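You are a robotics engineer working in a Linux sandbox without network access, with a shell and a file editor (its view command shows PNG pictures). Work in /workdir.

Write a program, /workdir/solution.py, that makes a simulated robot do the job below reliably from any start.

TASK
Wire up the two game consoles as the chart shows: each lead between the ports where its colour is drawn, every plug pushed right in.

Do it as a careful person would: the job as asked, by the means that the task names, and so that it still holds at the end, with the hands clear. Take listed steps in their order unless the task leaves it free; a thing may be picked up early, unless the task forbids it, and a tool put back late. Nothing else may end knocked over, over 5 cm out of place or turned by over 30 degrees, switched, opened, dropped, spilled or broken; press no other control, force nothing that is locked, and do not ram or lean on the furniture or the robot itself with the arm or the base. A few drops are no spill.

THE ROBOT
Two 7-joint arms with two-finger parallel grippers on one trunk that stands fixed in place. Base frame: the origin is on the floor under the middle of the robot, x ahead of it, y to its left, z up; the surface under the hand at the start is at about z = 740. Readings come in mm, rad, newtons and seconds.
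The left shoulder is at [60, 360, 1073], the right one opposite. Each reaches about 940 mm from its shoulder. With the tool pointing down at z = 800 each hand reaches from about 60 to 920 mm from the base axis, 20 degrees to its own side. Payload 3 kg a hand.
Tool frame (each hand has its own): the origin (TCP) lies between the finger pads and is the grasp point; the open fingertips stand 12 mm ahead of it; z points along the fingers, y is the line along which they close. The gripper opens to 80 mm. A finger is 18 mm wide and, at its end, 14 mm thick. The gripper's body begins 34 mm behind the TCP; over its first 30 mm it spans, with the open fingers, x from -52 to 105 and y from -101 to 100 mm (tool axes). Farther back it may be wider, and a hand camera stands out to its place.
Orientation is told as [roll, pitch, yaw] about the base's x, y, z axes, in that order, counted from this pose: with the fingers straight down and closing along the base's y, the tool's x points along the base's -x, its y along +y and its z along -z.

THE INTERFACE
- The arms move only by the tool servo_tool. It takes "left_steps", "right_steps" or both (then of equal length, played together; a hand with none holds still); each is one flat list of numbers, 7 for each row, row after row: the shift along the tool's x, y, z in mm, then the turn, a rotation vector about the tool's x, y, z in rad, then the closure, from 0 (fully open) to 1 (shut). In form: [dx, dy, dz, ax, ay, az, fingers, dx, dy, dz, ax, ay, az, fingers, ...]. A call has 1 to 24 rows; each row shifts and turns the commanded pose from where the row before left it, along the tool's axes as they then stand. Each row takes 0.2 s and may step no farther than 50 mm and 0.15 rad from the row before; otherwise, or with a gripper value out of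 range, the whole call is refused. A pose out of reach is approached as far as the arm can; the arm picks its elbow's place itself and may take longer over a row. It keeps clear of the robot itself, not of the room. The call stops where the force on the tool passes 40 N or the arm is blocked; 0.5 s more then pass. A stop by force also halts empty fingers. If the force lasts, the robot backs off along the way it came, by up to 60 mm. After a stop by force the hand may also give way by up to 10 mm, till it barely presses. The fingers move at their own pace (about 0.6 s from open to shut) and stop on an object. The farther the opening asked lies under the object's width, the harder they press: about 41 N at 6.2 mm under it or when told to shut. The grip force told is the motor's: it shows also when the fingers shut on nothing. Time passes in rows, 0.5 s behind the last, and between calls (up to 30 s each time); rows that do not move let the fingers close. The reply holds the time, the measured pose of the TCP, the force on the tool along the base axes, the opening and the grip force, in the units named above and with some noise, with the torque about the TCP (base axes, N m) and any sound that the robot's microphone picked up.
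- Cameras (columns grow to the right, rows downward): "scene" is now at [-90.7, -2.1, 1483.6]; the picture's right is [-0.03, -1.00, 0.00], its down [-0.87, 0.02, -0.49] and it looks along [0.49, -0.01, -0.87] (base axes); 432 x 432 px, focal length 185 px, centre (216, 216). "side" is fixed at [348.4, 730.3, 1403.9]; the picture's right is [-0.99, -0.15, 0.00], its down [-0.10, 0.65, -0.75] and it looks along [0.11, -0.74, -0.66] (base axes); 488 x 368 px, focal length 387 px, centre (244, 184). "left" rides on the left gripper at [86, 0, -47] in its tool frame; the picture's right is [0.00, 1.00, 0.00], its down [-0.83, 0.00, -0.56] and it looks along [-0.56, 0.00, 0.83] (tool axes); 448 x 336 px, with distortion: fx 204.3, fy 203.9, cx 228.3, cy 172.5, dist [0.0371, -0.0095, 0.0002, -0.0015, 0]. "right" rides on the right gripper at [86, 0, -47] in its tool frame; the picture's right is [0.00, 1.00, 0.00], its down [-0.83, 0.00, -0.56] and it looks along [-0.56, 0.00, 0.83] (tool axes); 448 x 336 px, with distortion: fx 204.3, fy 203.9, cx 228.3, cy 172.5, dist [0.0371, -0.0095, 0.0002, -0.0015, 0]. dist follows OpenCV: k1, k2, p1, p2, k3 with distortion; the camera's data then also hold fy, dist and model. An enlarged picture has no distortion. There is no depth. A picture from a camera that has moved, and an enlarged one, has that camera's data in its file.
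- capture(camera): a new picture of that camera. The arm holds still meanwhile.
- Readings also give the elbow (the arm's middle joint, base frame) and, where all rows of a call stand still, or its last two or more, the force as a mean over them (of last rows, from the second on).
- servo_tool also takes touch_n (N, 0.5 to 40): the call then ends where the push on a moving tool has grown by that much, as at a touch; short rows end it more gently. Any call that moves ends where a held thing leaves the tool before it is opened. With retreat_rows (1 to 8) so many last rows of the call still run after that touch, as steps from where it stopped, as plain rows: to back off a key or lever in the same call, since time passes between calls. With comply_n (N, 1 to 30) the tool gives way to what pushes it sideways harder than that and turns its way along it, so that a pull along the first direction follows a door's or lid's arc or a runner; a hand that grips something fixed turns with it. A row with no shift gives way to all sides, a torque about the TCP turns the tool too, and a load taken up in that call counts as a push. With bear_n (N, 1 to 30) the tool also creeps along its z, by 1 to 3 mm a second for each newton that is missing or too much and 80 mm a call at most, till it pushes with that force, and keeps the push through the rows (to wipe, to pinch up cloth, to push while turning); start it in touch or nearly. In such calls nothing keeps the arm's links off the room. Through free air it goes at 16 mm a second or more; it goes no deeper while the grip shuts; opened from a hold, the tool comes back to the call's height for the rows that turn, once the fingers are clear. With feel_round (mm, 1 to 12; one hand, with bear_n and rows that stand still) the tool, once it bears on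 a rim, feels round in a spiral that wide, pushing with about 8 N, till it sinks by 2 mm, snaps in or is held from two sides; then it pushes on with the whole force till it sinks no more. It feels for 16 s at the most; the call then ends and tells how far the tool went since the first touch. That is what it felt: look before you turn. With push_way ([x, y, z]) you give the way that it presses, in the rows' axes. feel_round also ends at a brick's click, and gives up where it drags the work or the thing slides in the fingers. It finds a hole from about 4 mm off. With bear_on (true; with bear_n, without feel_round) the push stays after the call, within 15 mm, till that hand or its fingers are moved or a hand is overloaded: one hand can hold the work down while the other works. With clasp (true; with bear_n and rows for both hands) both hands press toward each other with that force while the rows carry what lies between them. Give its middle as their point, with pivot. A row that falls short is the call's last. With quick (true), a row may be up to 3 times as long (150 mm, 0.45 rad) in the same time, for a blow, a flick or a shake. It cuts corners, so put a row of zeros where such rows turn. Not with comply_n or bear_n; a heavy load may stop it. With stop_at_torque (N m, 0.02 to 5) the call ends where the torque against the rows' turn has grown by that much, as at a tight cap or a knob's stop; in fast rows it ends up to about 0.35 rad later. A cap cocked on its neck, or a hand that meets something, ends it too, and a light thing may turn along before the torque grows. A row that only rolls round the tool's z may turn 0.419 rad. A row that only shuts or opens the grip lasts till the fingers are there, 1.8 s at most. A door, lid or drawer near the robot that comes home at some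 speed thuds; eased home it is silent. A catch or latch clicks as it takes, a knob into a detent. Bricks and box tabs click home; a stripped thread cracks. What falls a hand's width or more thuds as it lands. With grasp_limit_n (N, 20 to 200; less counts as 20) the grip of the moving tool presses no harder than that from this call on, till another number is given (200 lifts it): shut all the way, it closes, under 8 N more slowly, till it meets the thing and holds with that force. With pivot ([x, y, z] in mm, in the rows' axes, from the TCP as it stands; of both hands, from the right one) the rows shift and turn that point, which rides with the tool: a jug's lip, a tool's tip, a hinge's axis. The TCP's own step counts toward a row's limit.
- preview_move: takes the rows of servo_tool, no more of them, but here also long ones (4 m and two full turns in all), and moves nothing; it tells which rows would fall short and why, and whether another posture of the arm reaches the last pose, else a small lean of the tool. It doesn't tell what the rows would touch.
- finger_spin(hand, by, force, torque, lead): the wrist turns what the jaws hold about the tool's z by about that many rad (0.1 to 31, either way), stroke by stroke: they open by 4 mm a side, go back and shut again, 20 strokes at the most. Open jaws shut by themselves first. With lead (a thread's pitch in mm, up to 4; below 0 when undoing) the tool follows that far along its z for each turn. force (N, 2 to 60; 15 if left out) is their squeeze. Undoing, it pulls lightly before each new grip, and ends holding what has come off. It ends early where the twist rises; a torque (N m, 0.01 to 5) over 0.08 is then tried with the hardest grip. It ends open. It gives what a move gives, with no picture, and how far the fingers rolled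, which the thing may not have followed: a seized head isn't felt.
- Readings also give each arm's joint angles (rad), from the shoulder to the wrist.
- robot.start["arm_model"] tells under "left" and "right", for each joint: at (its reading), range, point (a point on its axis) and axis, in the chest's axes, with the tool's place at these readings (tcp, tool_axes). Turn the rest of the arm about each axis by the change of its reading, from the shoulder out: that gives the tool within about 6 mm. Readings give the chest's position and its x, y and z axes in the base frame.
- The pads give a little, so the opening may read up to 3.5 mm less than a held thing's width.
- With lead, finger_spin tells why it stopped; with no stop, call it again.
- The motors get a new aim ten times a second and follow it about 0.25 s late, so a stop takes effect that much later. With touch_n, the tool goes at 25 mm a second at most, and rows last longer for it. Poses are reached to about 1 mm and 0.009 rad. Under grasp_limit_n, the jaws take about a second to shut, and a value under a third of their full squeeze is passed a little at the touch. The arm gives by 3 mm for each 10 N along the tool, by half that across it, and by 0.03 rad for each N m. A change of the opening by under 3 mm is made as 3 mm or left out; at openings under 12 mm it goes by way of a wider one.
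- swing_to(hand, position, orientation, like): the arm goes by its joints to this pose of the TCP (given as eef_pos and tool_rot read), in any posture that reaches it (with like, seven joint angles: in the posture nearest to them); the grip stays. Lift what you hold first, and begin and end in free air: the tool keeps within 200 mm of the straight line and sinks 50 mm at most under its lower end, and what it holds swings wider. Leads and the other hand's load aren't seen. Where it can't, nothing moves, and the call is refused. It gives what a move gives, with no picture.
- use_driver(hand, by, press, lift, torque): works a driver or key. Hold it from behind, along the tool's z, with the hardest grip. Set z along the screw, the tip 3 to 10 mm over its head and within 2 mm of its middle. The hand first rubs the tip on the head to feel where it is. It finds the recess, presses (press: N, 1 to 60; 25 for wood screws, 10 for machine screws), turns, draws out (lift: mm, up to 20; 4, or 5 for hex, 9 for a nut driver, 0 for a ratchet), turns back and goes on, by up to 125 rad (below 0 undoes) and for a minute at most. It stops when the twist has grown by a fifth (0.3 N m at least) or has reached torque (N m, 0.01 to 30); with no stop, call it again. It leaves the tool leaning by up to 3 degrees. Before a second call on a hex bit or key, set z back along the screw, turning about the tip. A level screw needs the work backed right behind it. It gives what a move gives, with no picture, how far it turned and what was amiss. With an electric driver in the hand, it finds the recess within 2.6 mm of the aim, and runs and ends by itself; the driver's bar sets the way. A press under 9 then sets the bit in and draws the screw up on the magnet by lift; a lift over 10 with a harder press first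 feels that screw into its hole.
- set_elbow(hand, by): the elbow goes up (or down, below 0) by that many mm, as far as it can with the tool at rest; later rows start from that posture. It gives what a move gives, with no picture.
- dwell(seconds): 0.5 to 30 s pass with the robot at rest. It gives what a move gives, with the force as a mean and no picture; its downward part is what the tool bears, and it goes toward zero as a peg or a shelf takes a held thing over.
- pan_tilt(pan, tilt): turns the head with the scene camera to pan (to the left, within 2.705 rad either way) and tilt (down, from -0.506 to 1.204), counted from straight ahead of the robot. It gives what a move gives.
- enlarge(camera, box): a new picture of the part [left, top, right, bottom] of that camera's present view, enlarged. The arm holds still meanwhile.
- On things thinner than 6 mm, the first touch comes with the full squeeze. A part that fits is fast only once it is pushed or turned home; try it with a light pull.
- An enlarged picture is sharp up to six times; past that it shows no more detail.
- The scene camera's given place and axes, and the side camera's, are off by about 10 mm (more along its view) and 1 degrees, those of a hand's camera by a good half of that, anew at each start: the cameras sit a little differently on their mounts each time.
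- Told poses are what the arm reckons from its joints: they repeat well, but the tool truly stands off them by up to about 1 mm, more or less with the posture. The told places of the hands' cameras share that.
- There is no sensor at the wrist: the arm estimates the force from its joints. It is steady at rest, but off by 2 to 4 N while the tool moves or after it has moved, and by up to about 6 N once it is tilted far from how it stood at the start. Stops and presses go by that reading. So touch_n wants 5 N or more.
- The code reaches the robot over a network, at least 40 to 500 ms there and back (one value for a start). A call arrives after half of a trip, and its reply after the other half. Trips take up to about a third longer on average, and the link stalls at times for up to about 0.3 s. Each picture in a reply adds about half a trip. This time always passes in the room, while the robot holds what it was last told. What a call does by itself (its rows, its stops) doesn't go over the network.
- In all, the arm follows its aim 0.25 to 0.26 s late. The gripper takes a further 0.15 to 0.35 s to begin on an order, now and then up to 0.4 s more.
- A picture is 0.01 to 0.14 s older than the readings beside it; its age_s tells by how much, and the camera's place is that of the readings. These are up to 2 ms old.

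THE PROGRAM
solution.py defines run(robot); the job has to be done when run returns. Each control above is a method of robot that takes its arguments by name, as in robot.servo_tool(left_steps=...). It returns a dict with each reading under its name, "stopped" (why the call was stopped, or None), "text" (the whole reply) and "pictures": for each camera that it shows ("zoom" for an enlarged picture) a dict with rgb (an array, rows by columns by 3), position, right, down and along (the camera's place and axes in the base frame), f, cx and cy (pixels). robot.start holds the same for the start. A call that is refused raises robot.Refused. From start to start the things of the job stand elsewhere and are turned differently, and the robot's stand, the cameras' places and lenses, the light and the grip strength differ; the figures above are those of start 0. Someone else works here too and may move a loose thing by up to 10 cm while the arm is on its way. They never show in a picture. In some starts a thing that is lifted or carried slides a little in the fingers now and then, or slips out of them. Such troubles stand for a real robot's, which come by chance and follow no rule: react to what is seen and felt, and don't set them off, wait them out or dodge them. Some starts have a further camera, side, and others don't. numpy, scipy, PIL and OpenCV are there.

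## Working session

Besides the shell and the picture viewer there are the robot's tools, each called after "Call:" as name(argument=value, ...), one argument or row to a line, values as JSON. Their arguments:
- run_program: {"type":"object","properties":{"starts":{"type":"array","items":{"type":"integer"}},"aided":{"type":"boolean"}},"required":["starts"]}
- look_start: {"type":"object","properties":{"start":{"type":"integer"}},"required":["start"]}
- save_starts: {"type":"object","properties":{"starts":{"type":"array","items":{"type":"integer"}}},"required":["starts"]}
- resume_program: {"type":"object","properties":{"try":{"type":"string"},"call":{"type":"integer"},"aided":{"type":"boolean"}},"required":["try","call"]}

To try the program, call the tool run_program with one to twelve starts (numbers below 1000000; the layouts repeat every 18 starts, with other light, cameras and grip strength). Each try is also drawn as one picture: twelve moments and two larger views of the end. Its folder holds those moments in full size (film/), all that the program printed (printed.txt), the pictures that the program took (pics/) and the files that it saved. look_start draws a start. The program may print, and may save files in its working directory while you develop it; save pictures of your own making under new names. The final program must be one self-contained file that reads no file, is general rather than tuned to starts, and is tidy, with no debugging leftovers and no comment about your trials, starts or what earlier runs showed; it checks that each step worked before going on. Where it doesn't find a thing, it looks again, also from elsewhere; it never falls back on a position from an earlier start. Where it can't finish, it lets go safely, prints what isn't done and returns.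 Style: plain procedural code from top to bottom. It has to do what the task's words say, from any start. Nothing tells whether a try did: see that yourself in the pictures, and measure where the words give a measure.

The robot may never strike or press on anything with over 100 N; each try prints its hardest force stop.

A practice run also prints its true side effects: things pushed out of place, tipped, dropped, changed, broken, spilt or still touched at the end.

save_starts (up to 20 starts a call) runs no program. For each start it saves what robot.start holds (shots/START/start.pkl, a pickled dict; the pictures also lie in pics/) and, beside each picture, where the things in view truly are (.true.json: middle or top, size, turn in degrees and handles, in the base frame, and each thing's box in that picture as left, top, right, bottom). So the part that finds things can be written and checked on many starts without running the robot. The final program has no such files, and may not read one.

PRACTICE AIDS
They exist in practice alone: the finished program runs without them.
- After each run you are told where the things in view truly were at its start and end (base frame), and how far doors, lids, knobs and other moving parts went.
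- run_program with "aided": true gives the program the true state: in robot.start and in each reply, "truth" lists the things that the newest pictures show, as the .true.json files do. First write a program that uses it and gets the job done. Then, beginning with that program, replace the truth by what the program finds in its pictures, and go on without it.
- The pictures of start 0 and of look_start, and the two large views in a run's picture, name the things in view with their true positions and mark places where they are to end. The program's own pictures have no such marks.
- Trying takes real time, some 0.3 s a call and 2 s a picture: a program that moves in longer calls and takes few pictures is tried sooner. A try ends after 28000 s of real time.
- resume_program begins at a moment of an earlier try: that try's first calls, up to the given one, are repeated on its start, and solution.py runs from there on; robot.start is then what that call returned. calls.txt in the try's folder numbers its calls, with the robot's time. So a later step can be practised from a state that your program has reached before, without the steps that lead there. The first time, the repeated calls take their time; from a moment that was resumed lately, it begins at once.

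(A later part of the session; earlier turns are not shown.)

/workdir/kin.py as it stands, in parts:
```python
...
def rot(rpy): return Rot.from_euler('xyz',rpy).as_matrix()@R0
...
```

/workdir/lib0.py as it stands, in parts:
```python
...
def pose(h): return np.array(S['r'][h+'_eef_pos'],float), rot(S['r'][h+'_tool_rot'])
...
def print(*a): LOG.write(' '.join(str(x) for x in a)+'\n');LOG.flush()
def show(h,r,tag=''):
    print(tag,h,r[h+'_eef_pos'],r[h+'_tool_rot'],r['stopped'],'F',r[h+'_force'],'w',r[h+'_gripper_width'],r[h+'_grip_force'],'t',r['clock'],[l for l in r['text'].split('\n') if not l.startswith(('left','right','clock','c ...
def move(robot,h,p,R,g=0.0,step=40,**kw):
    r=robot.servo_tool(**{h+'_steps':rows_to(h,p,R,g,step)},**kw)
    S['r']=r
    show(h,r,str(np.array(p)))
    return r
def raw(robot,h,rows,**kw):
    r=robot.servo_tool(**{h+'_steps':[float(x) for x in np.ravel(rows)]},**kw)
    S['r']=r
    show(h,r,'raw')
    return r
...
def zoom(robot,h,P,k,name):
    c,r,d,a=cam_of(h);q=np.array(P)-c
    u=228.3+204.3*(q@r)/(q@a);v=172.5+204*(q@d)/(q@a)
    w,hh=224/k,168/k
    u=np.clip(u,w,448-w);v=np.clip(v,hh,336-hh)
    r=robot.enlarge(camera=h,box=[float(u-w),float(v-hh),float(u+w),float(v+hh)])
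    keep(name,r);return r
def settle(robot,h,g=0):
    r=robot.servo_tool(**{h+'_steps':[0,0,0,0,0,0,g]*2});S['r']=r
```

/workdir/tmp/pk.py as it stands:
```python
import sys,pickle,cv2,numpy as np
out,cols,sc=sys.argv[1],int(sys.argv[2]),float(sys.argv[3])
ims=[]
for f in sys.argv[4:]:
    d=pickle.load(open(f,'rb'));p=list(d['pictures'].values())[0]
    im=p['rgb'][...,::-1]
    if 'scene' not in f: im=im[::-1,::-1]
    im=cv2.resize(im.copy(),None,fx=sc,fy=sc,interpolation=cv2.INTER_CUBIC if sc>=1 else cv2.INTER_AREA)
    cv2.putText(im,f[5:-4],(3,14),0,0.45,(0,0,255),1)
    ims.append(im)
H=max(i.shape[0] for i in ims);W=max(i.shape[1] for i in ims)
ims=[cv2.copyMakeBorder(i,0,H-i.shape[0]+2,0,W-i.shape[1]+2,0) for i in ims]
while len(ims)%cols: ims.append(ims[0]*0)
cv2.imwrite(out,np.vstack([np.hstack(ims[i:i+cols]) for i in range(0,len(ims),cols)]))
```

View /workdir/tmp/a.png

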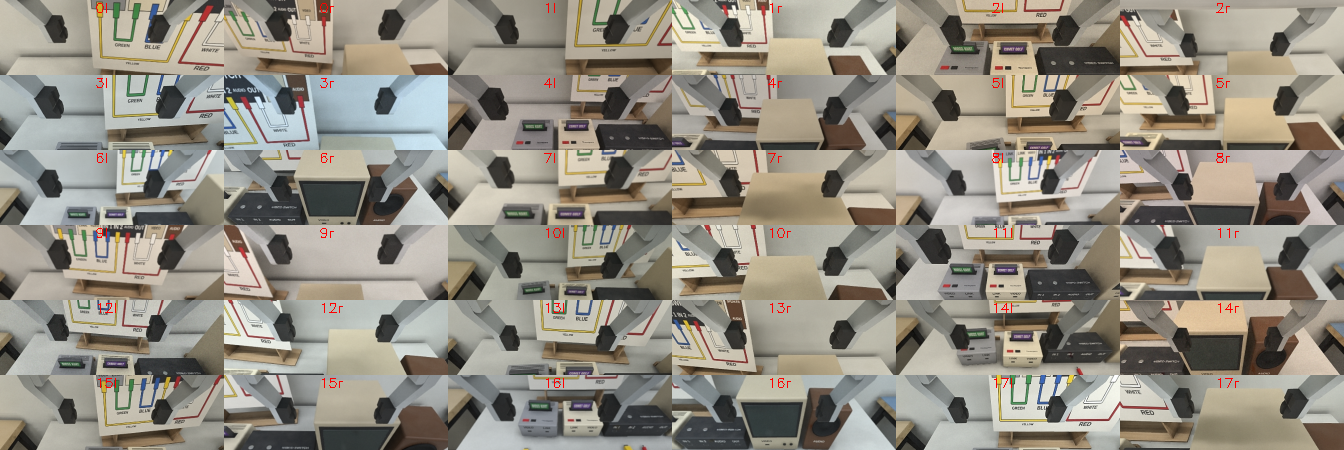

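```bash
cd /workdir
cat > tmp/ba.py <<'E'
import sys; sys.path.insert(0,'.')
from kin import *
import cv2
from scipy.sparse import lil_matrix
np.set_printoptions(precision=2,suppress=True,linewidth=200)
NOM=np.array([[0,1.,0],[-0.827,0,-0.5622],[-0.5622,0,0.827]]).T; NOM[:,1]/=np.linalg.norm(NOM[:,1]);NOM[:,2]/=np.linalg.norm(NOM[:,2])
T0=np.array([86,0,-47.5])
def load(run,h,n):
    d=pickle.load(open(f'{run}/{h}_{n}.pkl','rb'));p=d['pictures']['zoom'];st=d['state']
    Rc=np.array([p['right'],p['down'],p['along']]).T;U,_,V=np.linalg.svd(Rc);Rc=U@V
    return dict(p=p,Rt=rot(st[h+'_tool_rot']),tt=np.array(st[h+'_eef_pos']),Rc=Rc,tc=np.array(p['position']),w=st[h+'_gripper_width'])
def campose(v,x,mode):
    dR=Rot.from_rotvec(x[3:6]/100).as_matrix()
    if mode=='tool': return v['Rt']@NOM@dR, v['tt']+v['Rt']@(T0+x[:3])
    return v['Rc']@dR, v['tc']+v['Rc']@NOM.T@x[:3]
def ray(v,uv):
    p=v['p'];return np.c_[(uv[:,0]-p['cx'])/p['f'],(uv[:,1]-p['cy'])/p['f'],np.ones(len(uv))]
if __name__=='__main__':
  out={}
  for s in (2,4,9):
    for h in ('left','right'):
        V=[load(f'runs/005_start{s}',h,f'ba{i}') for i in range(7)]
        sift=cv2.SIFT_create(contrastThreshold=0.02,enable_precise_upscale=True)
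        K=[sift.detectAndCompute(cv2.cvtColor(v['p']['rgb'],cv2.COLOR_RGB2GRAY),None) for v in V]
        tr={}
        for i in range(1,7):
            mm=[a for a,b in cv2.BFMatcher().knnMatch(K[0][1],K[i][1],k=2) if a.distance<0.8*b.distance]
            a=np.array([K[0][0][m.queryIdx].pt for m in mm]);b=np.array([K[i][0][m.trainIdx].pt for m in mm])
            H,ok=cv2.findHomography(a,b,cv2.RANSAC,2.0)
            for m,o,pa,pb in zip(mm,ok.ravel(),a,b):
                if o: tr.setdefault(tuple(pa),{0:pa})[i]=pb
        tr=[t for t in tr.values() if len(t)>=3]
        for mode in ('tool','cam'):
            def res(x):
                C=[campose(v,x,mode) for v in V];r=[]
                for t in tr:
                    A=np.zeros((3,3));b=np.zeros(3);L=[]
                    for i,uv in t.items():
                        d=C[i][0]@ray(V[i],uv[None]+0.5)[0];d/=np.linalg.norm(d);M=np.eye(3)-np.outer(d,d);A+=M;b+=M@C[i][1];L.append((M,C[i][1]))
                    P=np.linalg.solve(A,b)
                    for M,c in L: r.append(M@(P-c))
                return np.concatenate(r)
            o=least_squares(res,np.zeros(6),loss='soft_l1',f_scale=0.3)
            print(s,h,mode,len(tr),[sum(i in t for t in tr) for i in range(7)],o.x,'med',np.median(np.linalg.norm(o.fun.reshape(-1,3),axis=1)).round(3))
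            out[s,h,mode]=o.x
  pickle.dump(out,open('tmp/ba.pkl','wb'))
E
python3 tmp/ba.py
```

```text
2 left tool 35 [35, 18, 17, 9, 23, 24, 24] [-4.02  1.14  2.26  0.51  0.12 -1.01] med 0.138
2 left cam 35 [35, 18, 17, 9, 23, 24, 24] [-3.53  2.81  2.55  0.34  0.41  0.16] med 0.128
2 right tool 53 [53, 16, 10, 5, 23, 48, 45] [  0.62   4.65 -14.78   0.11  -0.34   1.08] med 0.113
2 right cam 53 [53, 16, 10, 5, 23, 48, 45] [  1.21   6.15 -14.36  -0.19  -0.78   1.54] med 0.103
4 left tool 47 [47, 28, 25, 21, 32, 36, 43] [-9.14 -1.82  7.92 -0.33 -0.57  0.45] med 0.105
4 left cam 47 [47, 28, 25, 21, 32, 36, 43] [-9.06 -1.81  7.68 -0.37 -0.51  0.43] med 0.11
4 right tool 42 [42, 12, 14, 10, 20, 39, 32] [-1.13  2.02 -3.49  0.07 -0.06  1.82] med 0.104
4 right cam 42 [42, 12, 14, 10, 20, 39, 32] [-1.58  1.12 -3.68  0.32 -0.03  1.11] med 0.109
9 left tool 54 [54, 32, 35, 30, 47, 49, 41] [-2.22  4.56  3.69 -0.41 -0.53 -0.24] med 0.137
9 left cam 54 [54, 32, 35, 30, 47, 49, 41] [-1.34  5.24  4.16 -0.73 -0.44 -0.1 ] med 0.123
9 right tool 30 [30, 20, 19, 19, 24, 26, 22] [ 3.63 -0.72  4.45 -0.11  1.25 -0.16] med 0.182
9 right cam 30 [30, 20, 19, 19, 24, 26, 22] [ 3.89  0.13  5.08 -0.32  0.79 -0.31] med 0.144
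```

```bash
cd /workdir; cat > tmp/f1.py <<'E'
import pickle,cv2,numpy as np
ims=[]
for n in ('f80a','f20'):
    p=pickle.load(open(f'runs/005_start2/left_{n}.pkl','rb'))['pictures']['zoom']
    im=(255*(p['rgb']/255.)**0.6).astype('u1')
    im=cv2.resize(im[...,::-1],None,fx=2,fy=2,interpolation=cv2.INTER_CUBIC)
    for k in range(0,448,20):
        cv2.line(im,(2*k,0),(2*k,6),(0,0,255));cv2.putText(im,str(k),(2*k-8,16),0,0.33,(0,0,255))
        cv2.line(im,(0,2*k),(6,2*k),(0,0,255));cv2.putText(im,str(k),(8,2*k+3),0,0.33,(0,0,255))
    ims.append(im)
cv2.imwrite('tmp/a.png',np.hstack(ims))
E
python3 tmp/f1.py
```

```text
(no output)
```

View /workdir/tmp/a.png

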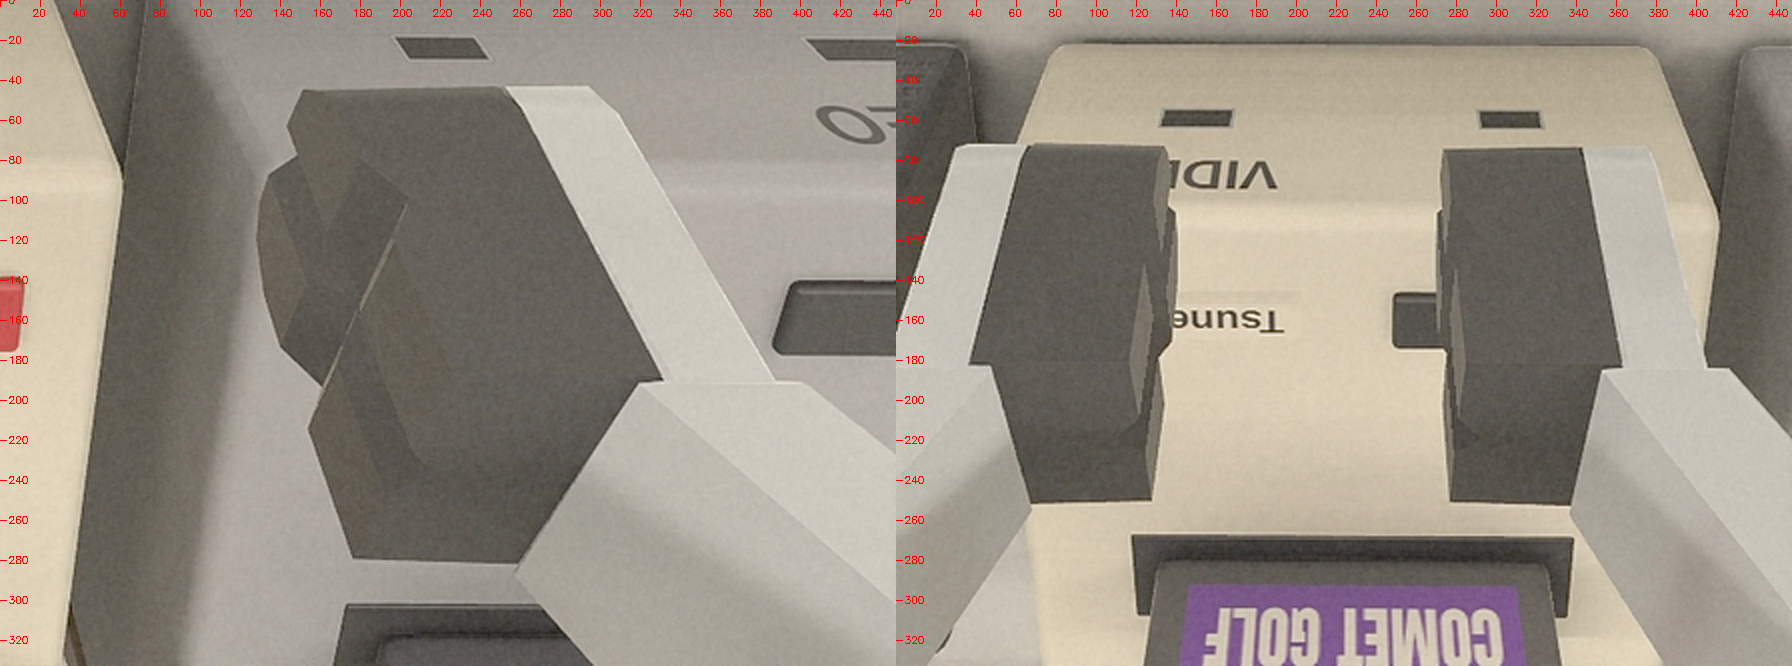

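```bash
cd /workdir; cat > tmp/f2.py <<'E'
import sys; sys.path.insert(0,'tmp')
from ba import *
X=pickle.load(open('tmp/ba.pkl','rb'));x=X[2,'left','tool']
va,vb=load('runs/005_start2','left','f80a'),load('runs/005_start2','left','f20')
print(va['w'],vb['w'])
a=dict(A=(663,380),B=(521,104),B1=(503,87),C=(640,383),D=(515,573),E=(353,557),G=(588,86),H=(775,381),I=(303,90))
b=dict(A=(1622,367),B=(1586,163),B1=(1582,148),C=(1602,370),D=(1570,514),E=(1451,501),G=(1647,147),H=(1706,367),I=(1446,149))
c=dict(A=(970,363),B=(1023,160),B1=(1030,145),C=(990,366),D=(1031,511),E=(1151,501),G=(957,147),I=(1163,147))
R=NOM@Rot.from_rotvec(x[3:]/100).as_matrix();t=T0+x[:3]
def pr(v,P,s):
    q=R.T@(np.array([P[0],s*(P[1]+v['w']/2),P[2]])-t);p=v['p'];return np.array([q[0]/q[2]*p['f']+p['cx'],q[1]/q[2]*p['f']+p['cy']])
for k in a:
    def res(P):
        r=[pr(va,P,1)-np.array(a[k])/2,pr(vb,P,1)-(np.array(b[k])-[896,0])/2]
        if k in c: r.append(pr(vb,P,-1)-(np.array(c[k])-[896,0])/2)
        return np.concatenate(r)
    o=least_squares(res,[0,0,0]);print(k,o.x,o.fun)
E
python3 tmp/f2.py
```

```text
80.0 20.0
A [ 6.73  9.99 -4.4 ] [ 0.55  1.33  9.04 -0.25  9.78 -1.33]
B [ 6.8  10.04 10.32] [ 0.42  2.48  7.19 -0.96  7.79 -2.18]
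B1 [ 6.07 10.06 12.05] [ 0.4   1.66  6.7  -0.44  7.25 -1.61]
C [ 7.02  8.66 -4.72] [ 0.54  1.54  8.99 -0.48  9.72 -1.37]
D [-11.49   8.67  -4.79] [ 0.43  1.7   7.21 -0.55  7.8  -1.55]
E [-11.45   0.44  -4.09] [ 0.42  1.49  7.09 -0.22  7.68 -1.61]
G [ 5.2  15.36 12.73] [ 0.51  2.33  8.68  0.21  9.42 -3.12]
H [ 9.42 13.25 -5.77] [-0.    0.46  0.01 -0.61]
I [ 2.72  0.69 14.35] [ 0.47  0.88  7.74 -0.32  8.37 -0.68]
```

```bash
cd /workdir; cat > vis.py <<'E'
import numpy as np, cv2
from scipy.optimize import least_squares
from scipy.spatial.transform import Rotation

DOWN = np.diag([-1.0, 1.0, -1.0])

def unit(v):
    v = np.asarray(v, float)
    return v / np.linalg.norm(v, axis=-1, keepdims=True)

def turn(rotvec):
    return Rotation.from_rotvec(rotvec).as_matrix()

def project(view, points):
    q = (np.asarray(points, float) - view['t']) @ view['R']
    z = np.maximum(q[..., 2], 1.0)
    return np.stack([q[..., 0] / z * view['f'] + view['cx'], q[..., 1] / z * view['f'] + view['cy']], -1)

def sample(image, uv):
    uv = np.asarray(uv, np.float32)
    shape = uv.shape[:-1]
    flat = uv.reshape(-1, 2)
    pad = -len(flat) % 512
    flat = np.vstack([flat, np.zeros((pad, 2), np.float32)]).reshape(-1, 512, 2)
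    out = cv2.remap(image, flat, None, cv2.INTER_LINEAR, borderMode=cv2.BORDER_REPLICATE)
    out = out.reshape((-1,) + image.shape[2:])
    return out[:len(out) - pad].reshape(shape + image.shape[2:])

def inside(view, uv, margin=1.0):
    h, w = view['rgb'].shape[:2]
    return (uv[..., 0] > margin) & (uv[..., 0] < w - 1 - margin) & (uv[..., 1] > margin) & (uv[..., 1] < h - 1 - margin)

def find_edges(image, uv, normal, reach, polarity=1):
    steps = np.arange(-reach - 1.5, reach + 1.6, 0.5)
    along = normal[:, ::-1] * [1, -1]
    profile = sum(sample(image, uv[:, None] + steps[None, :, None] * normal[:, None] + k * along[:, None]) for k in (-1, 0, 1)) / 3
    slope = profile[:, 4:] - profile[:, :-4]
    slope = np.linalg.norm(slope, axis=-1) if slope.ndim == 3 else slope * polarity
    best = slope[:, 1:-1].argmax(1) + 1
    a, b, c = (slope[np.arange(len(uv)), best + k] for k in (-1, 0, 1))
    shift = steps[2:-2][best] + 0.5 * np.clip(0.5 * (a - c) / np.minimum(a - 2 * b + c, -1e-6), -1, 1)
    return uv + shift[:, None] * normal, b
E
cat > tmp/f3.py <<'E'
import sys; sys.path.insert(0,'tmp')
from ba import *
from vis import *
X=pickle.load(open('tmp/ba.pkl','rb'))
def fview(v,x):
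    p=v['p'];return dict(rgb=p['rgb'],grey=p['rgb'].astype('f4').mean(2),f=p['f'],cx=p['cx']-.5,cy=p['cy']-.5,R=NOM@turn(x[3:]/100),t=T0+x[:3])
def edges(w,M):
    P=[];D=[];L=[];k=[]
    for s in (1,-1):
        for z in np.linspace(-3,9,14): P.append([9,s*(w/2+M[0]),z]);D.append([0,0,1]);L.append([0,s,0]);k.append(0)
        for x in np.linspace(-7,7.5,14): P.append([x,s*(w/2+M[1]),-4.8]);D.append([1,0,0]);L.append([0,s,0]);k.append(1)
    return np.array(P),np.array(D,float),np.array(L,float),np.array(k)
def coarse(v):
    g=np.stack(np.meshgrid(np.arange(-16,16.1,1),np.arange(-16,16.1,1),np.arange(-34,34.1,2)),-1).reshape(-1,3)@NOM.T
    P,D,L,k=edges(v['w'],[10,8.7]);fv=fview(v,np.zeros(6));lg=np.log(fv['grey']+10)
    P,L=P[::2],L[::2]
    sc=np.minimum(sample(lg,project(fv,P+1.5*L-g[:,None]))-sample(lg,project(fv,P-1.5*L-g[:,None])),1.0)
    sc=sc.reshape(len(g),4,-1).mean(2); sc=sc.min(1)+sc.mean(1)
    return np.r_[g[sc.argmax()],0,0,0],sc.max()
def measure(V,x,M,mm):
    out=[]
    for v in V:
        fv=fview(v,x);P,D,L,k=edges(v['w'],M);uv=project(fv,P);d=unit(project(fv,P+D*.1)-uv);n=d[:,::-1]*[1,-1]
        n*=np.sign(((project(fv,P+L*.1)-uv)*n).sum(1))[:,None]
        q,st=find_edges(fv['grey'],uv,n,max(2,mm*fv['f']/100))
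        out.append((q,n,inside(fv,uv,4)&(st>8)))
    return out
def resid(V,x,M,obs):
    return np.concatenate([((project(fview0(v,x),edges(v['w'],M)[0])-q)*n).sum(1)[ok] for v,(q,n,ok) in zip(V,obs)])
def fview0(v,x):
    p=v['p'];return dict(f=p['f'],cx=p['cx']-.5,cy=p['cy']-.5,R=NOM@turn(x[3:]/100),t=T0+x[:3])
out={}
for s in (2,4,9):
    for h in ('left','right'):
        run=f'runs/005_start{s}'
        x,sc=coarse(load(run,h,'over'));x0=x.copy();M=np.array([10,8.7])
        V=[load(run,h,n) for n in ('f80a','f80b','f20')]
        for mm in (3,1.5,.6,.3):
            obs=measure(V,x,M,mm)
            o=least_squares(lambda y:np.r_[resid(V,y[:6],y[6:],obs),y[3:6]*.1,(y[6:]-[10,8.7])*(.1 if mm<1 else 30)],np.r_[x,M],loss='soft_l1',f_scale=.5);x,M=o.x[:6],o.x[6:]
        print(s,h,x0[:3],round(sc,2),x,M,len(o.fun),'rms',np.median(abs(o.fun)).round(2),'| BA',X[s,h,'cam'],X[s,h,'tool'])
        out[s,h]=x
pickle.dump(out,open('tmp/fing.pkl','wb'))
E
python3 tmp/f3.py
```

```text
2 left [-2.25  3.    3.31] 1.88 [-4.17  2.32  3.62  0.45  0.17 -0.58] [9.45 8.05] 117 rms 0.15 | BA [-3.53  2.81  2.55  0.34  0.41  0.16] [-4.02  1.14  2.26  0.51  0.12 -1.01]
2 right [  2.91   4.   -14.95] 1.95 [  2.36   5.62 -14.03   0.07  -0.69   1.44] [9.47 8.04] 103 rms 0.13 | BA [  1.21   6.15 -14.36  -0.19  -0.78   1.54] [  0.62   4.65 -14.78   0.11  -0.34   1.08]
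4 left [-7.28 -3.    7.15] 1.87 [-8.39 -2.06  8.34 -0.34 -0.34  0.58] [9.41 8.  ] 117 rms 0.13 | BA [-9.06 -1.81  7.68 -0.37 -0.51  0.43] [-9.14 -1.82  7.92 -0.33 -0.57  0.45]
4 right [-1.36  1.   -3.34] 1.92 [-2.06  0.75 -2.51  0.33  0.08  1.18] [9.53 8.12] 117 rms 0.14 | BA [-1.58  1.12 -3.68  0.32 -0.03  1.11] [-1.13  2.02 -3.49  0.07 -0.06  1.82]
9 left [-2.25  4.    3.31] 1.92 [-2.49  4.37  4.38 -0.26 -0.3  -0.41] [9.34 7.95] 117 rms 0.16 | BA [-1.34  5.24  4.16 -0.73 -0.44 -0.1 ] [-2.22  4.56  3.69 -0.41 -0.53 -0.24]
9 right [1.89 1.   6.12] 1.85 [ 2.19 -0.3   6.46 -0.39  0.81 -0.39] [9.32 7.91] 117 rms 0.13 | BA [ 3.89  0.13  5.08 -0.32  0.79 -0.31] [ 3.63 -0.72  4.45 -0.11  1.25 -0.16]
```

```bash
cd /workdir
cat > tmp/p1.py <<'E'
import sys; sys.path.insert(0,'tmp')
from ba import *
from vis import *
FG=pickle.load(open('tmp/fing.pkl','rb'))
def wview(v,x,mode='tool'):
    R,t=campose(v,x,mode);p=v['p']
    return dict(rgb=p['rgb'],grey=p['rgb'].astype('f4').mean(2),f=p['f'],cx=p['cx']-.5,cy=p['cy']-.5,R=R,t=t)
def face(view,P,yaw,hs,hz,px):
    S,Z=np.meshgrid(np.arange(-hs,hs+1e-6,px),np.arange(-hz,hz+1e-6,px))
    W=P+S[...,None]*[-np.sin(yaw),np.cos(yaw),0]+Z[...,None]*[0,0,1]
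    return sample(view['grey'],project(view,W)),W
def outline(a,b,rnd):
    if rnd:
        t=np.linspace(0,2*np.pi,24,endpoint=False);n=np.c_[np.cos(t),np.sin(t)];return n*a,n
    s=np.linspace(-.8,.8,10);z=np.linspace(-.55,.55,5)
    P=np.r_[np.c_[s*a,s*0+b],np.c_[s*a,s*0-b],np.c_[z*0+a,z*b],np.c_[z*0-a,z*b]]
    n=np.r_[[[0,1.]]*10,[[0,-1]]*10,[[1,0]]*5,[[-1,0]]*5]
    return P,n
def pts(P,yaw,o): return P+o[:,:1]*[-np.sin(yaw),np.cos(yaw),0]+o[:,1:]*[0,0,1]
def search(view,P,yaw,a,b,rnd,hs=14,hz=12):
    px=.25;im,W=face(view,P,yaw,hs+10,hz+5,px)
    S,Z=np.meshgrid(np.arange(-10,10.1,px),np.arange(-5,5.1,px))
    d=np.hypot(S,Z)-a if rnd else np.maximum(abs(S)-a,abs(Z)-b)
    k=((d>0)&(d<.6))/((d>0)&(d<.6)).sum()-((d<-.2)&(d>-1.5))/((d<-.2)&(d>-1.5)).sum()
    sc=cv2.matchTemplate(np.log(im+10),k.astype('f4'),cv2.TM_CCORR);i,j=np.unravel_index(sc.argmax(),sc.shape)
    return W[i+20,j+40],sc.max()
if __name__=='__main__':
  for s,F,Y in ((2,625,0),(4,722,48),(9,497,0)):
    for h,L in (('left',[(211,6.5,2.8,0),(141,7.5,2.8,0)]),('right',[(-130,7.5,2.8,0),(-70,2.3,2.3,1)])):
      for mode in ('tool','cam'):
        V=[wview(load(f'runs/005_start{s}',h,f'ba{i}'),FG[s,h],mode) for i in range(7)]
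        o_=''
        for y,a,b,rnd in L:
            P=np.array([F+10,Y+y,772.])
            Q=[search(v,P,0,a,b,rnd,14,14 if not rnd else 9)[0] for v in V]
            obs=[]
            for v,q in zip(V,Q):
                for it in range(3):
                    o,n=outline(a,b,rnd);uv=project(v,pts(q,0,o));nn=unit(project(v,pts(q,0,o+n*.1))-uv);tt=unit(project(v,pts(q,0,o+n[:,::-1]*[.1,-.1]))-uv);n2=tt[:,::-1]*[1,-1];n2*=np.sign((n2*nn).sum(1))[:,None]
                    e,st=find_edges(v['grey'],uv,n2,2)
                    r=least_squares(lambda d:((project(v,pts(q+[0,d[0],d[1]],0,o))-e)*n2).sum(1),[0,0],loss='soft_l1',f_scale=.4);q=q+[0,*r.x]
                obs.append((v,q,e,n2))
            def rr(P): return np.array([np.cross(unit(q-v['t']),P-v['t']) for v,q,_,_ in obs]).ravel()
            r=least_squares(rr,P,loss='soft_l1',f_scale=.3);P=r.x
            r2=least_squares(lambda x:np.concatenate([((project(v,pts(v['t']+unit(q-v['t'])*np.linalg.norm(P-v['t']),x[2],outline(x[0],x[1],rnd)[0]))-e)*n2).sum(1) for v,q,e,n2 in obs]),[a,b,0],loss='soft_l1',f_scale=.4)
            o_+=f"{P} res {np.linalg.norm(r.fun.reshape(-1,3),axis=1).round(1)} ab {r2.x[:2]} | "
        print(s,h[0],mode[0],o_)
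E
python3 tmp/p1.py
```

```text
2 l t [624.59 210.16 772.84] res [0.3 0.2 0.2 9.9 0.1 0.3 0.4] ab [6.62 2.9 ] | [624.71 139.95 772.92] res [ 0.2  0.3  0.1 14.8  0.2  0.4  0.4] ab [7.57 2.88] | 
2 l c [624.34 209.94 773.17] res [ 0.1  0.1  0.3 10.   0.6  0.3  0.3] ab [6.6 2.9] | [624.26 139.46 773.82] res [17.3  0.6 14.4 14.   0.6  0.7  0.6] ab [7.49 2.81] | 
2 r t [ 625.34 -126.75  773.16] res [ 0.3  0.3  0.3 10.   0.3  0.4  0.5] ab [7.44 2.67] | [625.4  -69.81 773.19] res [0.4 0.2 0.1 9.7 0.4 0.6 0.4] ab [2.09 1.08] | 
2 r c [ 625.56 -126.39  773.69] res [0.2 0.1 0.4 9.9 0.1 0.3 0.6] ab [7.41 2.66] | [625.54 -69.67 773.84] res [0.1 0.1 0.3 9.8 0.1 0.5 0.4] ab [2.08 2.3 ] | 
4 l t [725.08 260.15 773.45] res [0.  0.2 0.  0.2 0.2 0.2 0.1] ab [6.65 2.86] | [725.1  190.2  773.48] res [0.1 0.1 0.  0.2 0.1 0.2 0.1] ab [7.59 2.87] | 
4 l c [723.91 259.18 773.98] res [0.1 0.3 0.1 0.2 0.1 0.3 0.1] ab [6.64 2.86] | [723.91 189.35 773.99] res [0.1 0.3 0.1 0.3 0.2 0.3 0.2] ab [7.58 2.86] | 
4 r t [720.27 -73.07 771.71] res [ 0.   1.7  1.1 10.2  0.8  0.5  0.5] ab [7.45 2.76] | [720.94 -15.79 772.92] res [ 0.3 11.2  0.6 10.1  0.1  0.8  0.5] ab [ 2.15 -0.94] | 
4 r c [720.93 -73.11 772.63] res [0.1 1.5 1.4 9.6 0.9 0.5 0.4] ab [7.46 2.76] | [721.19 -15.78 774.01] res [ 0.2 11.3  0.6  9.8  0.2  0.6  0.4] ab [2.15 2.3 ] | 
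9 l t [523.8  210.35 773.26] res [ 0.2  0.2  0.2 22.5  0.4  0.5  0.5] ab [6.61 2.86] | [523.71 140.45 773.39] res [ 0.2  0.2  0.5 22.3  0.1  0.7  0.2] ab [7.55 2.83] | 
9 l c [525.3  210.73 773.57] res [ 0.3  0.3  0.4 22.4  0.2  0.4  0.5] ab [6.61 2.86] | [525.15 140.91 773.63] res [ 0.1  0.1  0.6 22.3  0.2  0.6  0.3] ab [7.54 2.83] | 
9 r t [ 522.15 -127.45  773.85] res [ 0.2  0.1  0.7 21.1  0.5  0.6  0.6] ab [8.33 2.62] | [522.77 -69.72 773.14] res [ 0.5  0.9  0.4 14.9  0.5  4.3  5.8] ab [2.09 2.3 ] | 
9 r c [ 521.96 -127.48  774.71] res [ 0.   0.1  0.7 20.7  0.4  0.4  0.5] ab [8.31 2.61] | [528.84 -68.43 769.24] res [ 2.3  2.   1.2 16.7  3.7  4.4  6.8] ab [2.24 2.3 ] | 
```

```bash
cd /workdir
cat lib0.py > solution.py; cat >> solution.py <<'E'
def tr(r,name,near):
    L=[t for t in r['truth'] if t['name']==name]
    t=min(L,key=lambda t:np.linalg.norm(np.array(t['centre'])-near)) if L else None
    print('   truth',t and (t['centre'],t['yaw'],t['tilt'],t['foot_top_z']))
    return t
def slow(robot,h,p,R,g,step,**kw):
    p0,_=pose(h);n=int(np.ceil(np.linalg.norm(p-p0)/step/24))
    for i in range(n):
        r=move(robot,h,p0+(p-p0)*(i+1)/n,R,g,step*1.05,**kw)
        if r['stopped']: break
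    return r
def run(robot):
    S['r']=robot.start
    move(robot,'right',[430,-380,1060],rot([0,0,0]))
    h='left'
    # table touch
    for t in (0,0.1):
        R=rot([0,-t,0])
        move(robot,h,[680,330,800],R,0.6)
        move(robot,h,[680,330,760],R,0.6)
        settle(robot,h,0.6);show(h,S['r'])
        slow(robot,h,np.array([680,330,748.]),R,0.6,0.6,touch_n=5)
        settle(robot,h,0.6);show(h,S['r'])
    move(robot,h,[660,330,830],R,0.6)
    for nm,P,yaw in (('green',[597,330,745],-27),('red',[625,-37,746],-10),('blue',[644,180,746],2)):
        yaw=np.radians(yaw);d=np.array([np.cos(yaw),np.sin(yaw),0]);P=np.array(P,float)
        move(robot,h,P+40*d+[0,0,110],rot([0,0.3,yaw]),0);settle(robot,h)
        zoom(robot,h,P,3,nm+'_top')
        move(robot,h,P-10*d+[0,0,70],rot([0,-0.1,yaw+0.7]),0);settle(robot,h)
        zoom(robot,h,P,3,nm+'_side')
        move(robot,h,P+[0,0,70],rot([0,-0.1,yaw]),0);settle(robot,h)
        zoom(robot,h,P,3,nm+'_hover')
    R=rot([0,-0.1,yaw]);G=P-3*d;G[2]=754.5
    move(robot,h,G+[0,0,15],R,0.55)
    move(robot,h,G,R,0.55,step=5)
    settle(robot,h,0.55)
    tr(zoom(robot,h,P,3,'pre'),'blue plug',P)
    raw(robot,h,[0,0,0,0,0,0,1]);settle(robot,h,1);show(h,S['r'])
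    tr(zoom(robot,h,P,3,'held0'),'blue plug',P)
    move(robot,h,G+[0,0,28],R,1,step=10)
    port=np.array([725.1,190.2,773.48]);R=rot([0,-0.1,0])
    for k,s in enumerate((60,45)):
        A=port+[-s,0,8.5]
        move(robot,h,A,R,1,step=10);settle(robot,h,1);show(h,S['r'])
        tr(zoom(robot,h,A+[25,0,-8],3,f'held{k+1}'),'blue plug',A)
E
```

```text
(no output)
```

Call:
run_program(
  starts=[4],
  aided=true,
)

```text
start 4: the program ran to its end; ended at 63 s after 53 calls; force stops 1, the hardest at 40 N; side effects: games blue lead a is still touched; picture: runs/006_start4/film.png
truly, at the start (base frame, mm): yellow lead middle [482.0, 241.0, 742.0]; yellow plug middle [637.0, 424.0, 746.0], turned -95.0 degrees; yellow plug middle [605.0, 35.0, 746.0], turned -95.0 degrees; green lead middle [499.0, 324.0, 743.0]; green plug middle [597.0, 330.0, 745.0], turned -117.0 degrees; green plug middle [552.0, 241.0, 745.0], turned -117.0 degrees; blue lead middle [562.0, 129.0, 743.0]; blue plug middle [644.0, 180.0, 746.0], turned -88.0 degrees; blue plug middle [648.0, 87.0, 746.0], turned -88.0 degrees; red lead middle [455.0, -189.0, 741.0]; red plug middle [625.0, -37.0, 746.0], turned -100.0 degrees; red plug middle [561.0, -390.0, 746.0], turned -100.0 degrees; white lead middle [562.0, -137.0, 743.0]; white plug middle [656.0, -101.0, 746.0], turned -103.0 degrees; white plug middle [632.0, -209.0, 746.0], turned -103.0 degrees; small monitor middle [822.0, -220.0, 841.0], turned -90.0 degrees
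truly, at the end (base frame, mm): yellow lead middle [482.0, 241.0, 742.0]; yellow plug middle [637.0, 424.0, 746.0], turned -95.0 degrees; yellow plug middle [605.0, 35.0, 746.0], turned -95.0 degrees; green lead middle [499.0, 324.0, 743.0]; green plug middle [597.0, 330.0, 745.0], turned -117.0 degrees; green plug middle [552.0, 241.0, 745.0], turned -117.0 degrees; blue lead middle [585.0, 151.0, 753.0]; blue plug middle [683.0, 190.0, 774.0], turned -90.0 degrees; blue plug middle [649.0, 88.0, 746.0], turned -97.0 degrees; red lead middle [455.0, -189.0, 741.0]; red plug middle [625.0, -37.0, 746.0], turned -100.0 degrees; red plug middle [561.0, -390.0, 746.0], turned -100.0 degrees; white lead middle [562.0, -137.0, 743.0]; white plug middle [656.0, -101.0, 746.0], turned -103.0 degrees; white plug middle [632.0, -209.0, 746.0], turned -103.0 degrees; cream console middle [810.0, 225.0, 790.0], turned -90.0 degrees
```

```bash
cd /workdir; R=runs/006_start4; cut -c1-190 $R/log.txt | sed -n '4,7p;10,13p;24,50p' | sed 's/stopped in row/S/; s/the commanded pose.*//'; python3 tmp/pk.py tmp/a.png 4 1 $R/{green_top,red_top,blue_top,blue_hover,green_side,red_side,blue_side,red_hover,pre,held0,held1,held2}.pkl
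```

```text
 left [680.1, 329.2, 760.3] [0.002, 0.002, -0.002] None F [0.9, 1.4, 0.1] w 31.7 0.0 t 7.0 []
[680. 330. 748.] left [680.1, 329.2, 759.4] [0.0, -0.004, -0.002] S 4 (left hand): the force on the tool passed its limit at 40 N (the readings are from after the stop); the com
 left [680.1, 329.2, 759.6] [0.002, 0.0, -0.002] None F [0.7, 0.2, 0.6] w 31.7 0.1 t 9.6 ['stops so far: 1, the hardest at 40 N']
[680 330 800] left [679.5, 329.5, 798.8] [0.002, -0.099, -0.001] None F [1.3, 0.2, 0.4] w 31.7 0.1 t 10.7 ['stops so far: 1, the hardest at 40 N']
[680. 330. 748.] left [679.9, 330.7, 754.6] [0.0, -0.103, -0.001] S 15 (left hand): the force on the tool changed by as much as was asked; 
 left [680.1, 330.8, 754.7] [0.0, -0.103, -0.001] None F [0.7, 0.6, 2.0] w 31.7 0.1 t 17.5 ['stops so far: 1, the hardest at 40 N']
[660 330 830] left [660.0, 330.0, 829.5] [-0.002, -0.103, 0.0] None F [1.2, -0.5, -1.5] w 31.7 0.1 t 18.5 ['stops so far: 1, the hardest at 40 N']
[632.64 311.84 855.  ] left [632.5, 312.0, 855.7] [0.0, 0.304, -0.473] None F [1.2, 0.3, -0.2] w 80.0 0.0 t 20.4 ['stops so far: 1, the hardest at 40 N']
   truth ([644.0, 180.0, 746.0], -88.0, 90, [740.0, 752.0])
raw left [641.1, 179.8, 753.8] [0.002, -0.099, 0.035] None F [0.4, 1.2, 0.5] w 20.2 35.8 t 55.3 ['stops so far: 1, the hardest at 40 N']
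 left [641.1, 179.8, 753.8] [0.002, -0.099, 0.035] None F [0.2, 1.1, 0.9] w 20.2 36.4 t 56.4 ['stops so far: 1, the hardest at 40 N']
   truth ([644.0, 180.0, 746.0], -88.0, 90, [740.0, 752.0])
[641.  179.9 782.5] left [640.9, 180.1, 782.1] [0.002, -0.099, 0.035] None F [1.1, -0.3, 0.3] w 20.2 35.8 t 58.0 ['stops so far: 1, the hardest at 40 N']
[665.1  190.2  781.98] left [665.0, 190.0, 782.8] [0.003, -0.108, 0.002] None F [-0.1, -1.1, 1.1] w 20.2 35.7 t 59.2 ['stops so far: 1, the hardest at 40 N']
 left [665.0, 189.9, 783.1] [0.003, -0.108, 0.002] None F [-0.3, -1.0, 1.0] w 20.2 36.5 t 60.3 ['stops so far: 1, the hardest at 40 N']
   truth ([668.0, 190.0, 775.0], -90.0, 90, [769.0, 781.0])
[680.1  190.2  781.98] left [679.5, 189.5, 781.8] [-0.005, -0.099, 0.0] None F [0.2, -0.3, 0.7] w 20.2 35.9 t 61.7 ['stops so far: 1, the hardest at 40 N']
 left [679.5, 189.9, 781.6] [-0.005, -0.099, 0.002] None F [0.6, -0.7, 0.7] w 20.2 35.6 t 62.8 ['stops so far: 1, the hardest at 40 N']
   truth ([683.0, 190.0, 774.0], -90.0, 90, [768.0, 780.0])
```

View /workdir/tmp/a.png

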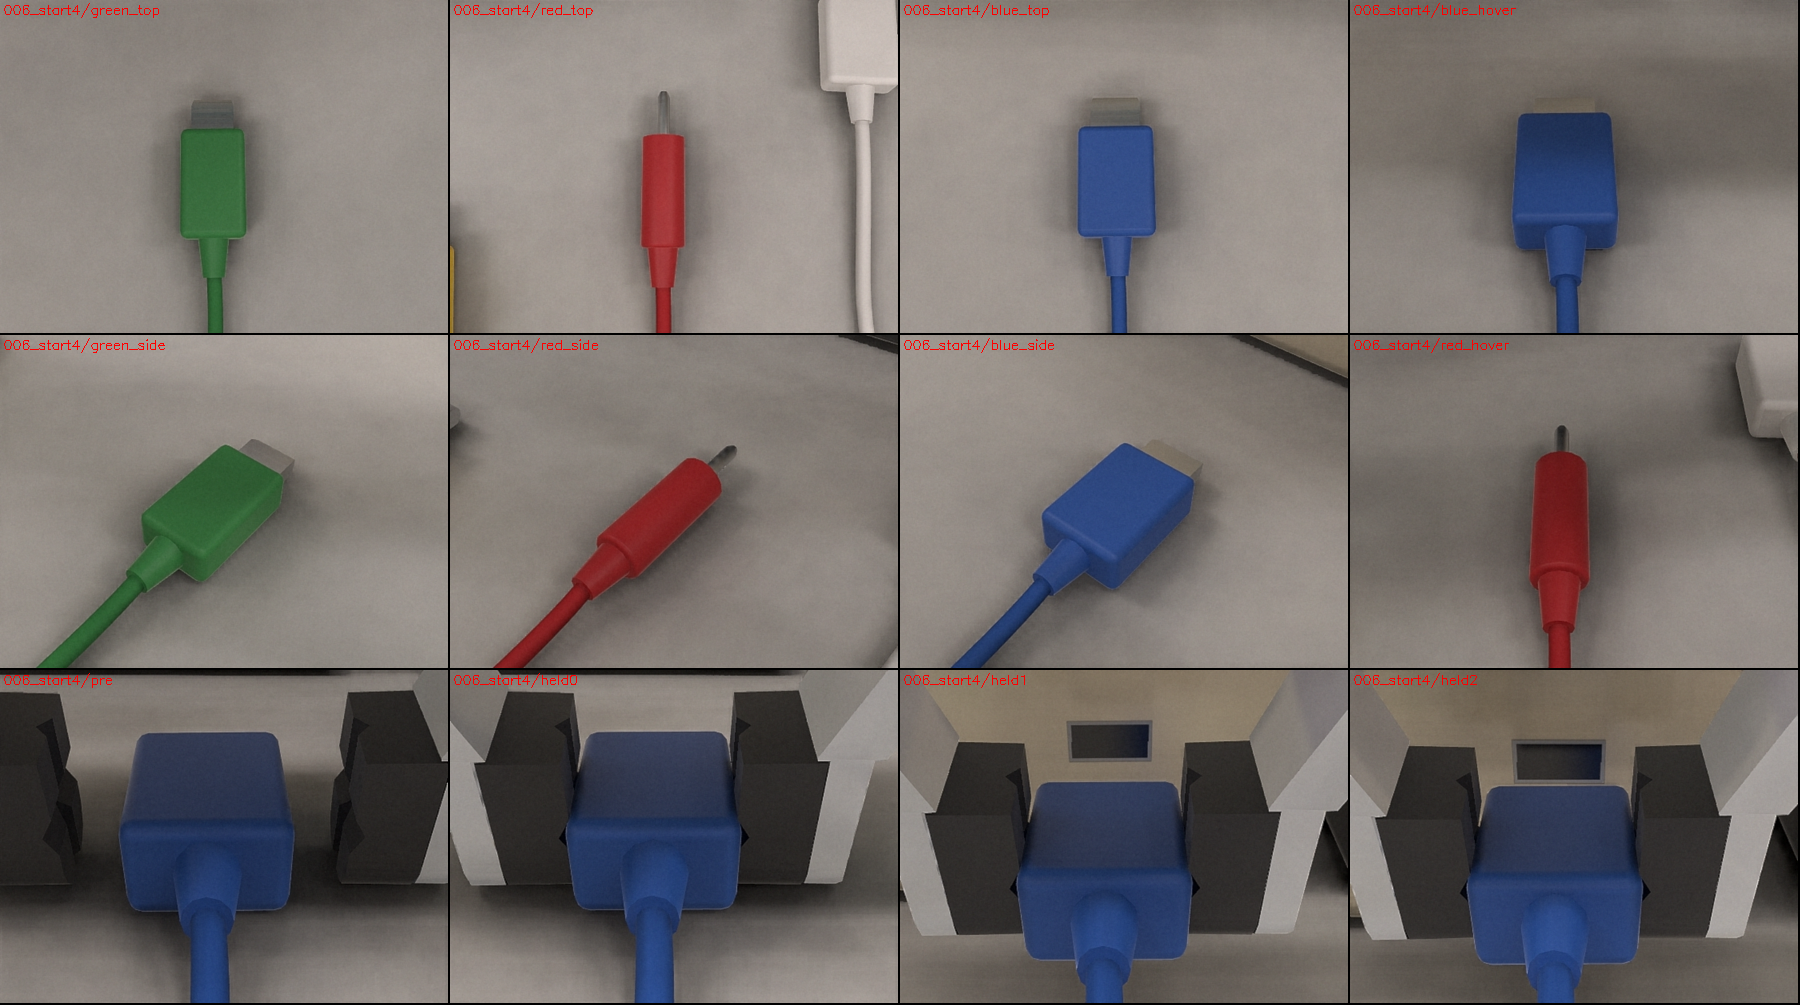

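```bash
cd /workdir
cat lib0.py > solution.py; cat >> solution.py <<'E'
def tr(r,name,near):
    L=[t for t in r['truth'] if t['name']==name]
    t=min(L,key=lambda t:np.linalg.norm(np.array(t['centre'])-near)) if L else None
    print('   truth',t and (t['centre'],t['yaw'],t['tilt'],t['foot_top_z']),[(t['name'],t['centre']) for t in r['truth'] if 'plug' not in t['name'] and 'lead' not in t['name']])
    return t
def run(robot):
    h='left';R=rot([0,-0.1,0]);A=np.array([693,190.2,781.3])
    S['r']=robot.servo_tool(left_steps=[0,0,0,0,0,0,1])
    move(robot,h,A,R,1);settle(robot,h,1);show(h,S['r'])
    for i in range(15):
        raw(robot,h,[list(R.T@[1.2,0,0])+[0,0,0,1],[0,0,0,0,0,0,1]])
        if S['r']['stopped'] or abs(S['r']['left_force'][0])>30: break
    tr(zoom(robot,h,A+[35,0,-8],3,f'in'),'blue plug',A)
    for i in range(14):
        raw(robot,h,[list(R.T@[-1.5,0,0])+[0,0,0,1],[0,0,0,0,0,0,1]])
    tr(zoom(robot,h,A+[35,0,-8],3,f'out'),'blue plug',A)
E
```

```text
(no output)
```

Call:
resume_program(
  try="runs/006_start4",
  call=53,
  aided=true,
)

```text
start 4: the program ran to its end; ended at 98 s after 34 calls; force stops 1, the hardest at 40 N; side effects: games blue lead a is still touched; picture: runs/007_start4/film.png
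truly, at the start (base frame, mm): yellow lead middle [482.0, 241.0, 742.0]; yellow plug middle [637.0, 424.0, 746.0], turned -95.0 degrees; yellow plug middle [605.0, 35.0, 746.0], turned -95.0 degrees; green lead middle [499.0, 324.0, 743.0]; green plug middle [597.0, 330.0, 745.0], turned -117.0 degrees; green plug middle [552.0, 241.0, 745.0], turned -117.0 degrees; blue lead middle [562.0, 129.0, 743.0]; blue plug middle [644.0, 180.0, 746.0], turned -88.0 degrees; blue plug middle [648.0, 87.0, 746.0], turned -88.0 degrees; red lead middle [455.0, -189.0, 741.0]; red plug middle [625.0, -37.0, 746.0], turned -100.0 degrees; red plug middle [561.0, -390.0, 746.0], turned -100.0 degrees; white lead middle [562.0, -137.0, 743.0]; white plug middle [656.0, -101.0, 746.0], turned -103.0 degrees; white plug middle [632.0, -209.0, 746.0], turned -103.0 degrees; small monitor middle [822.0, -220.0, 841.0], turned -90.0 degrees
truly, at the end (base frame, mm): yellow lead middle [482.0, 241.0, 742.0]; yellow plug middle [637.0, 424.0, 746.0], turned -95.0 degrees; yellow plug middle [605.0, 35.0, 746.0], turned -95.0 degrees; green lead middle [499.0, 324.0, 743.0]; green plug middle [597.0, 330.0, 745.0], turned -117.0 degrees; green plug middle [552.0, 241.0, 745.0], turned -117.0 degrees; blue lead middle [594.0, 161.0, 753.0]; blue plug middle [697.0, 192.0, 774.0], turned -90.0 degrees; blue plug middle [651.0, 89.0, 746.0], turned -107.0 degrees; red lead middle [455.0, -189.0, 741.0]; red plug middle [625.0, -37.0, 746.0], turned -100.0 degrees; red plug middle [561.0, -390.0, 746.0], turned -100.0 degrees; white lead middle [562.0, -137.0, 743.0]; white plug middle [656.0, -101.0, 746.0], turned -103.0 degrees; white plug middle [632.0, -209.0, 746.0], turned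 -103.0 degrees; cream console middle [799.0, 224.0, 790.0], turned -93.0 degrees
```

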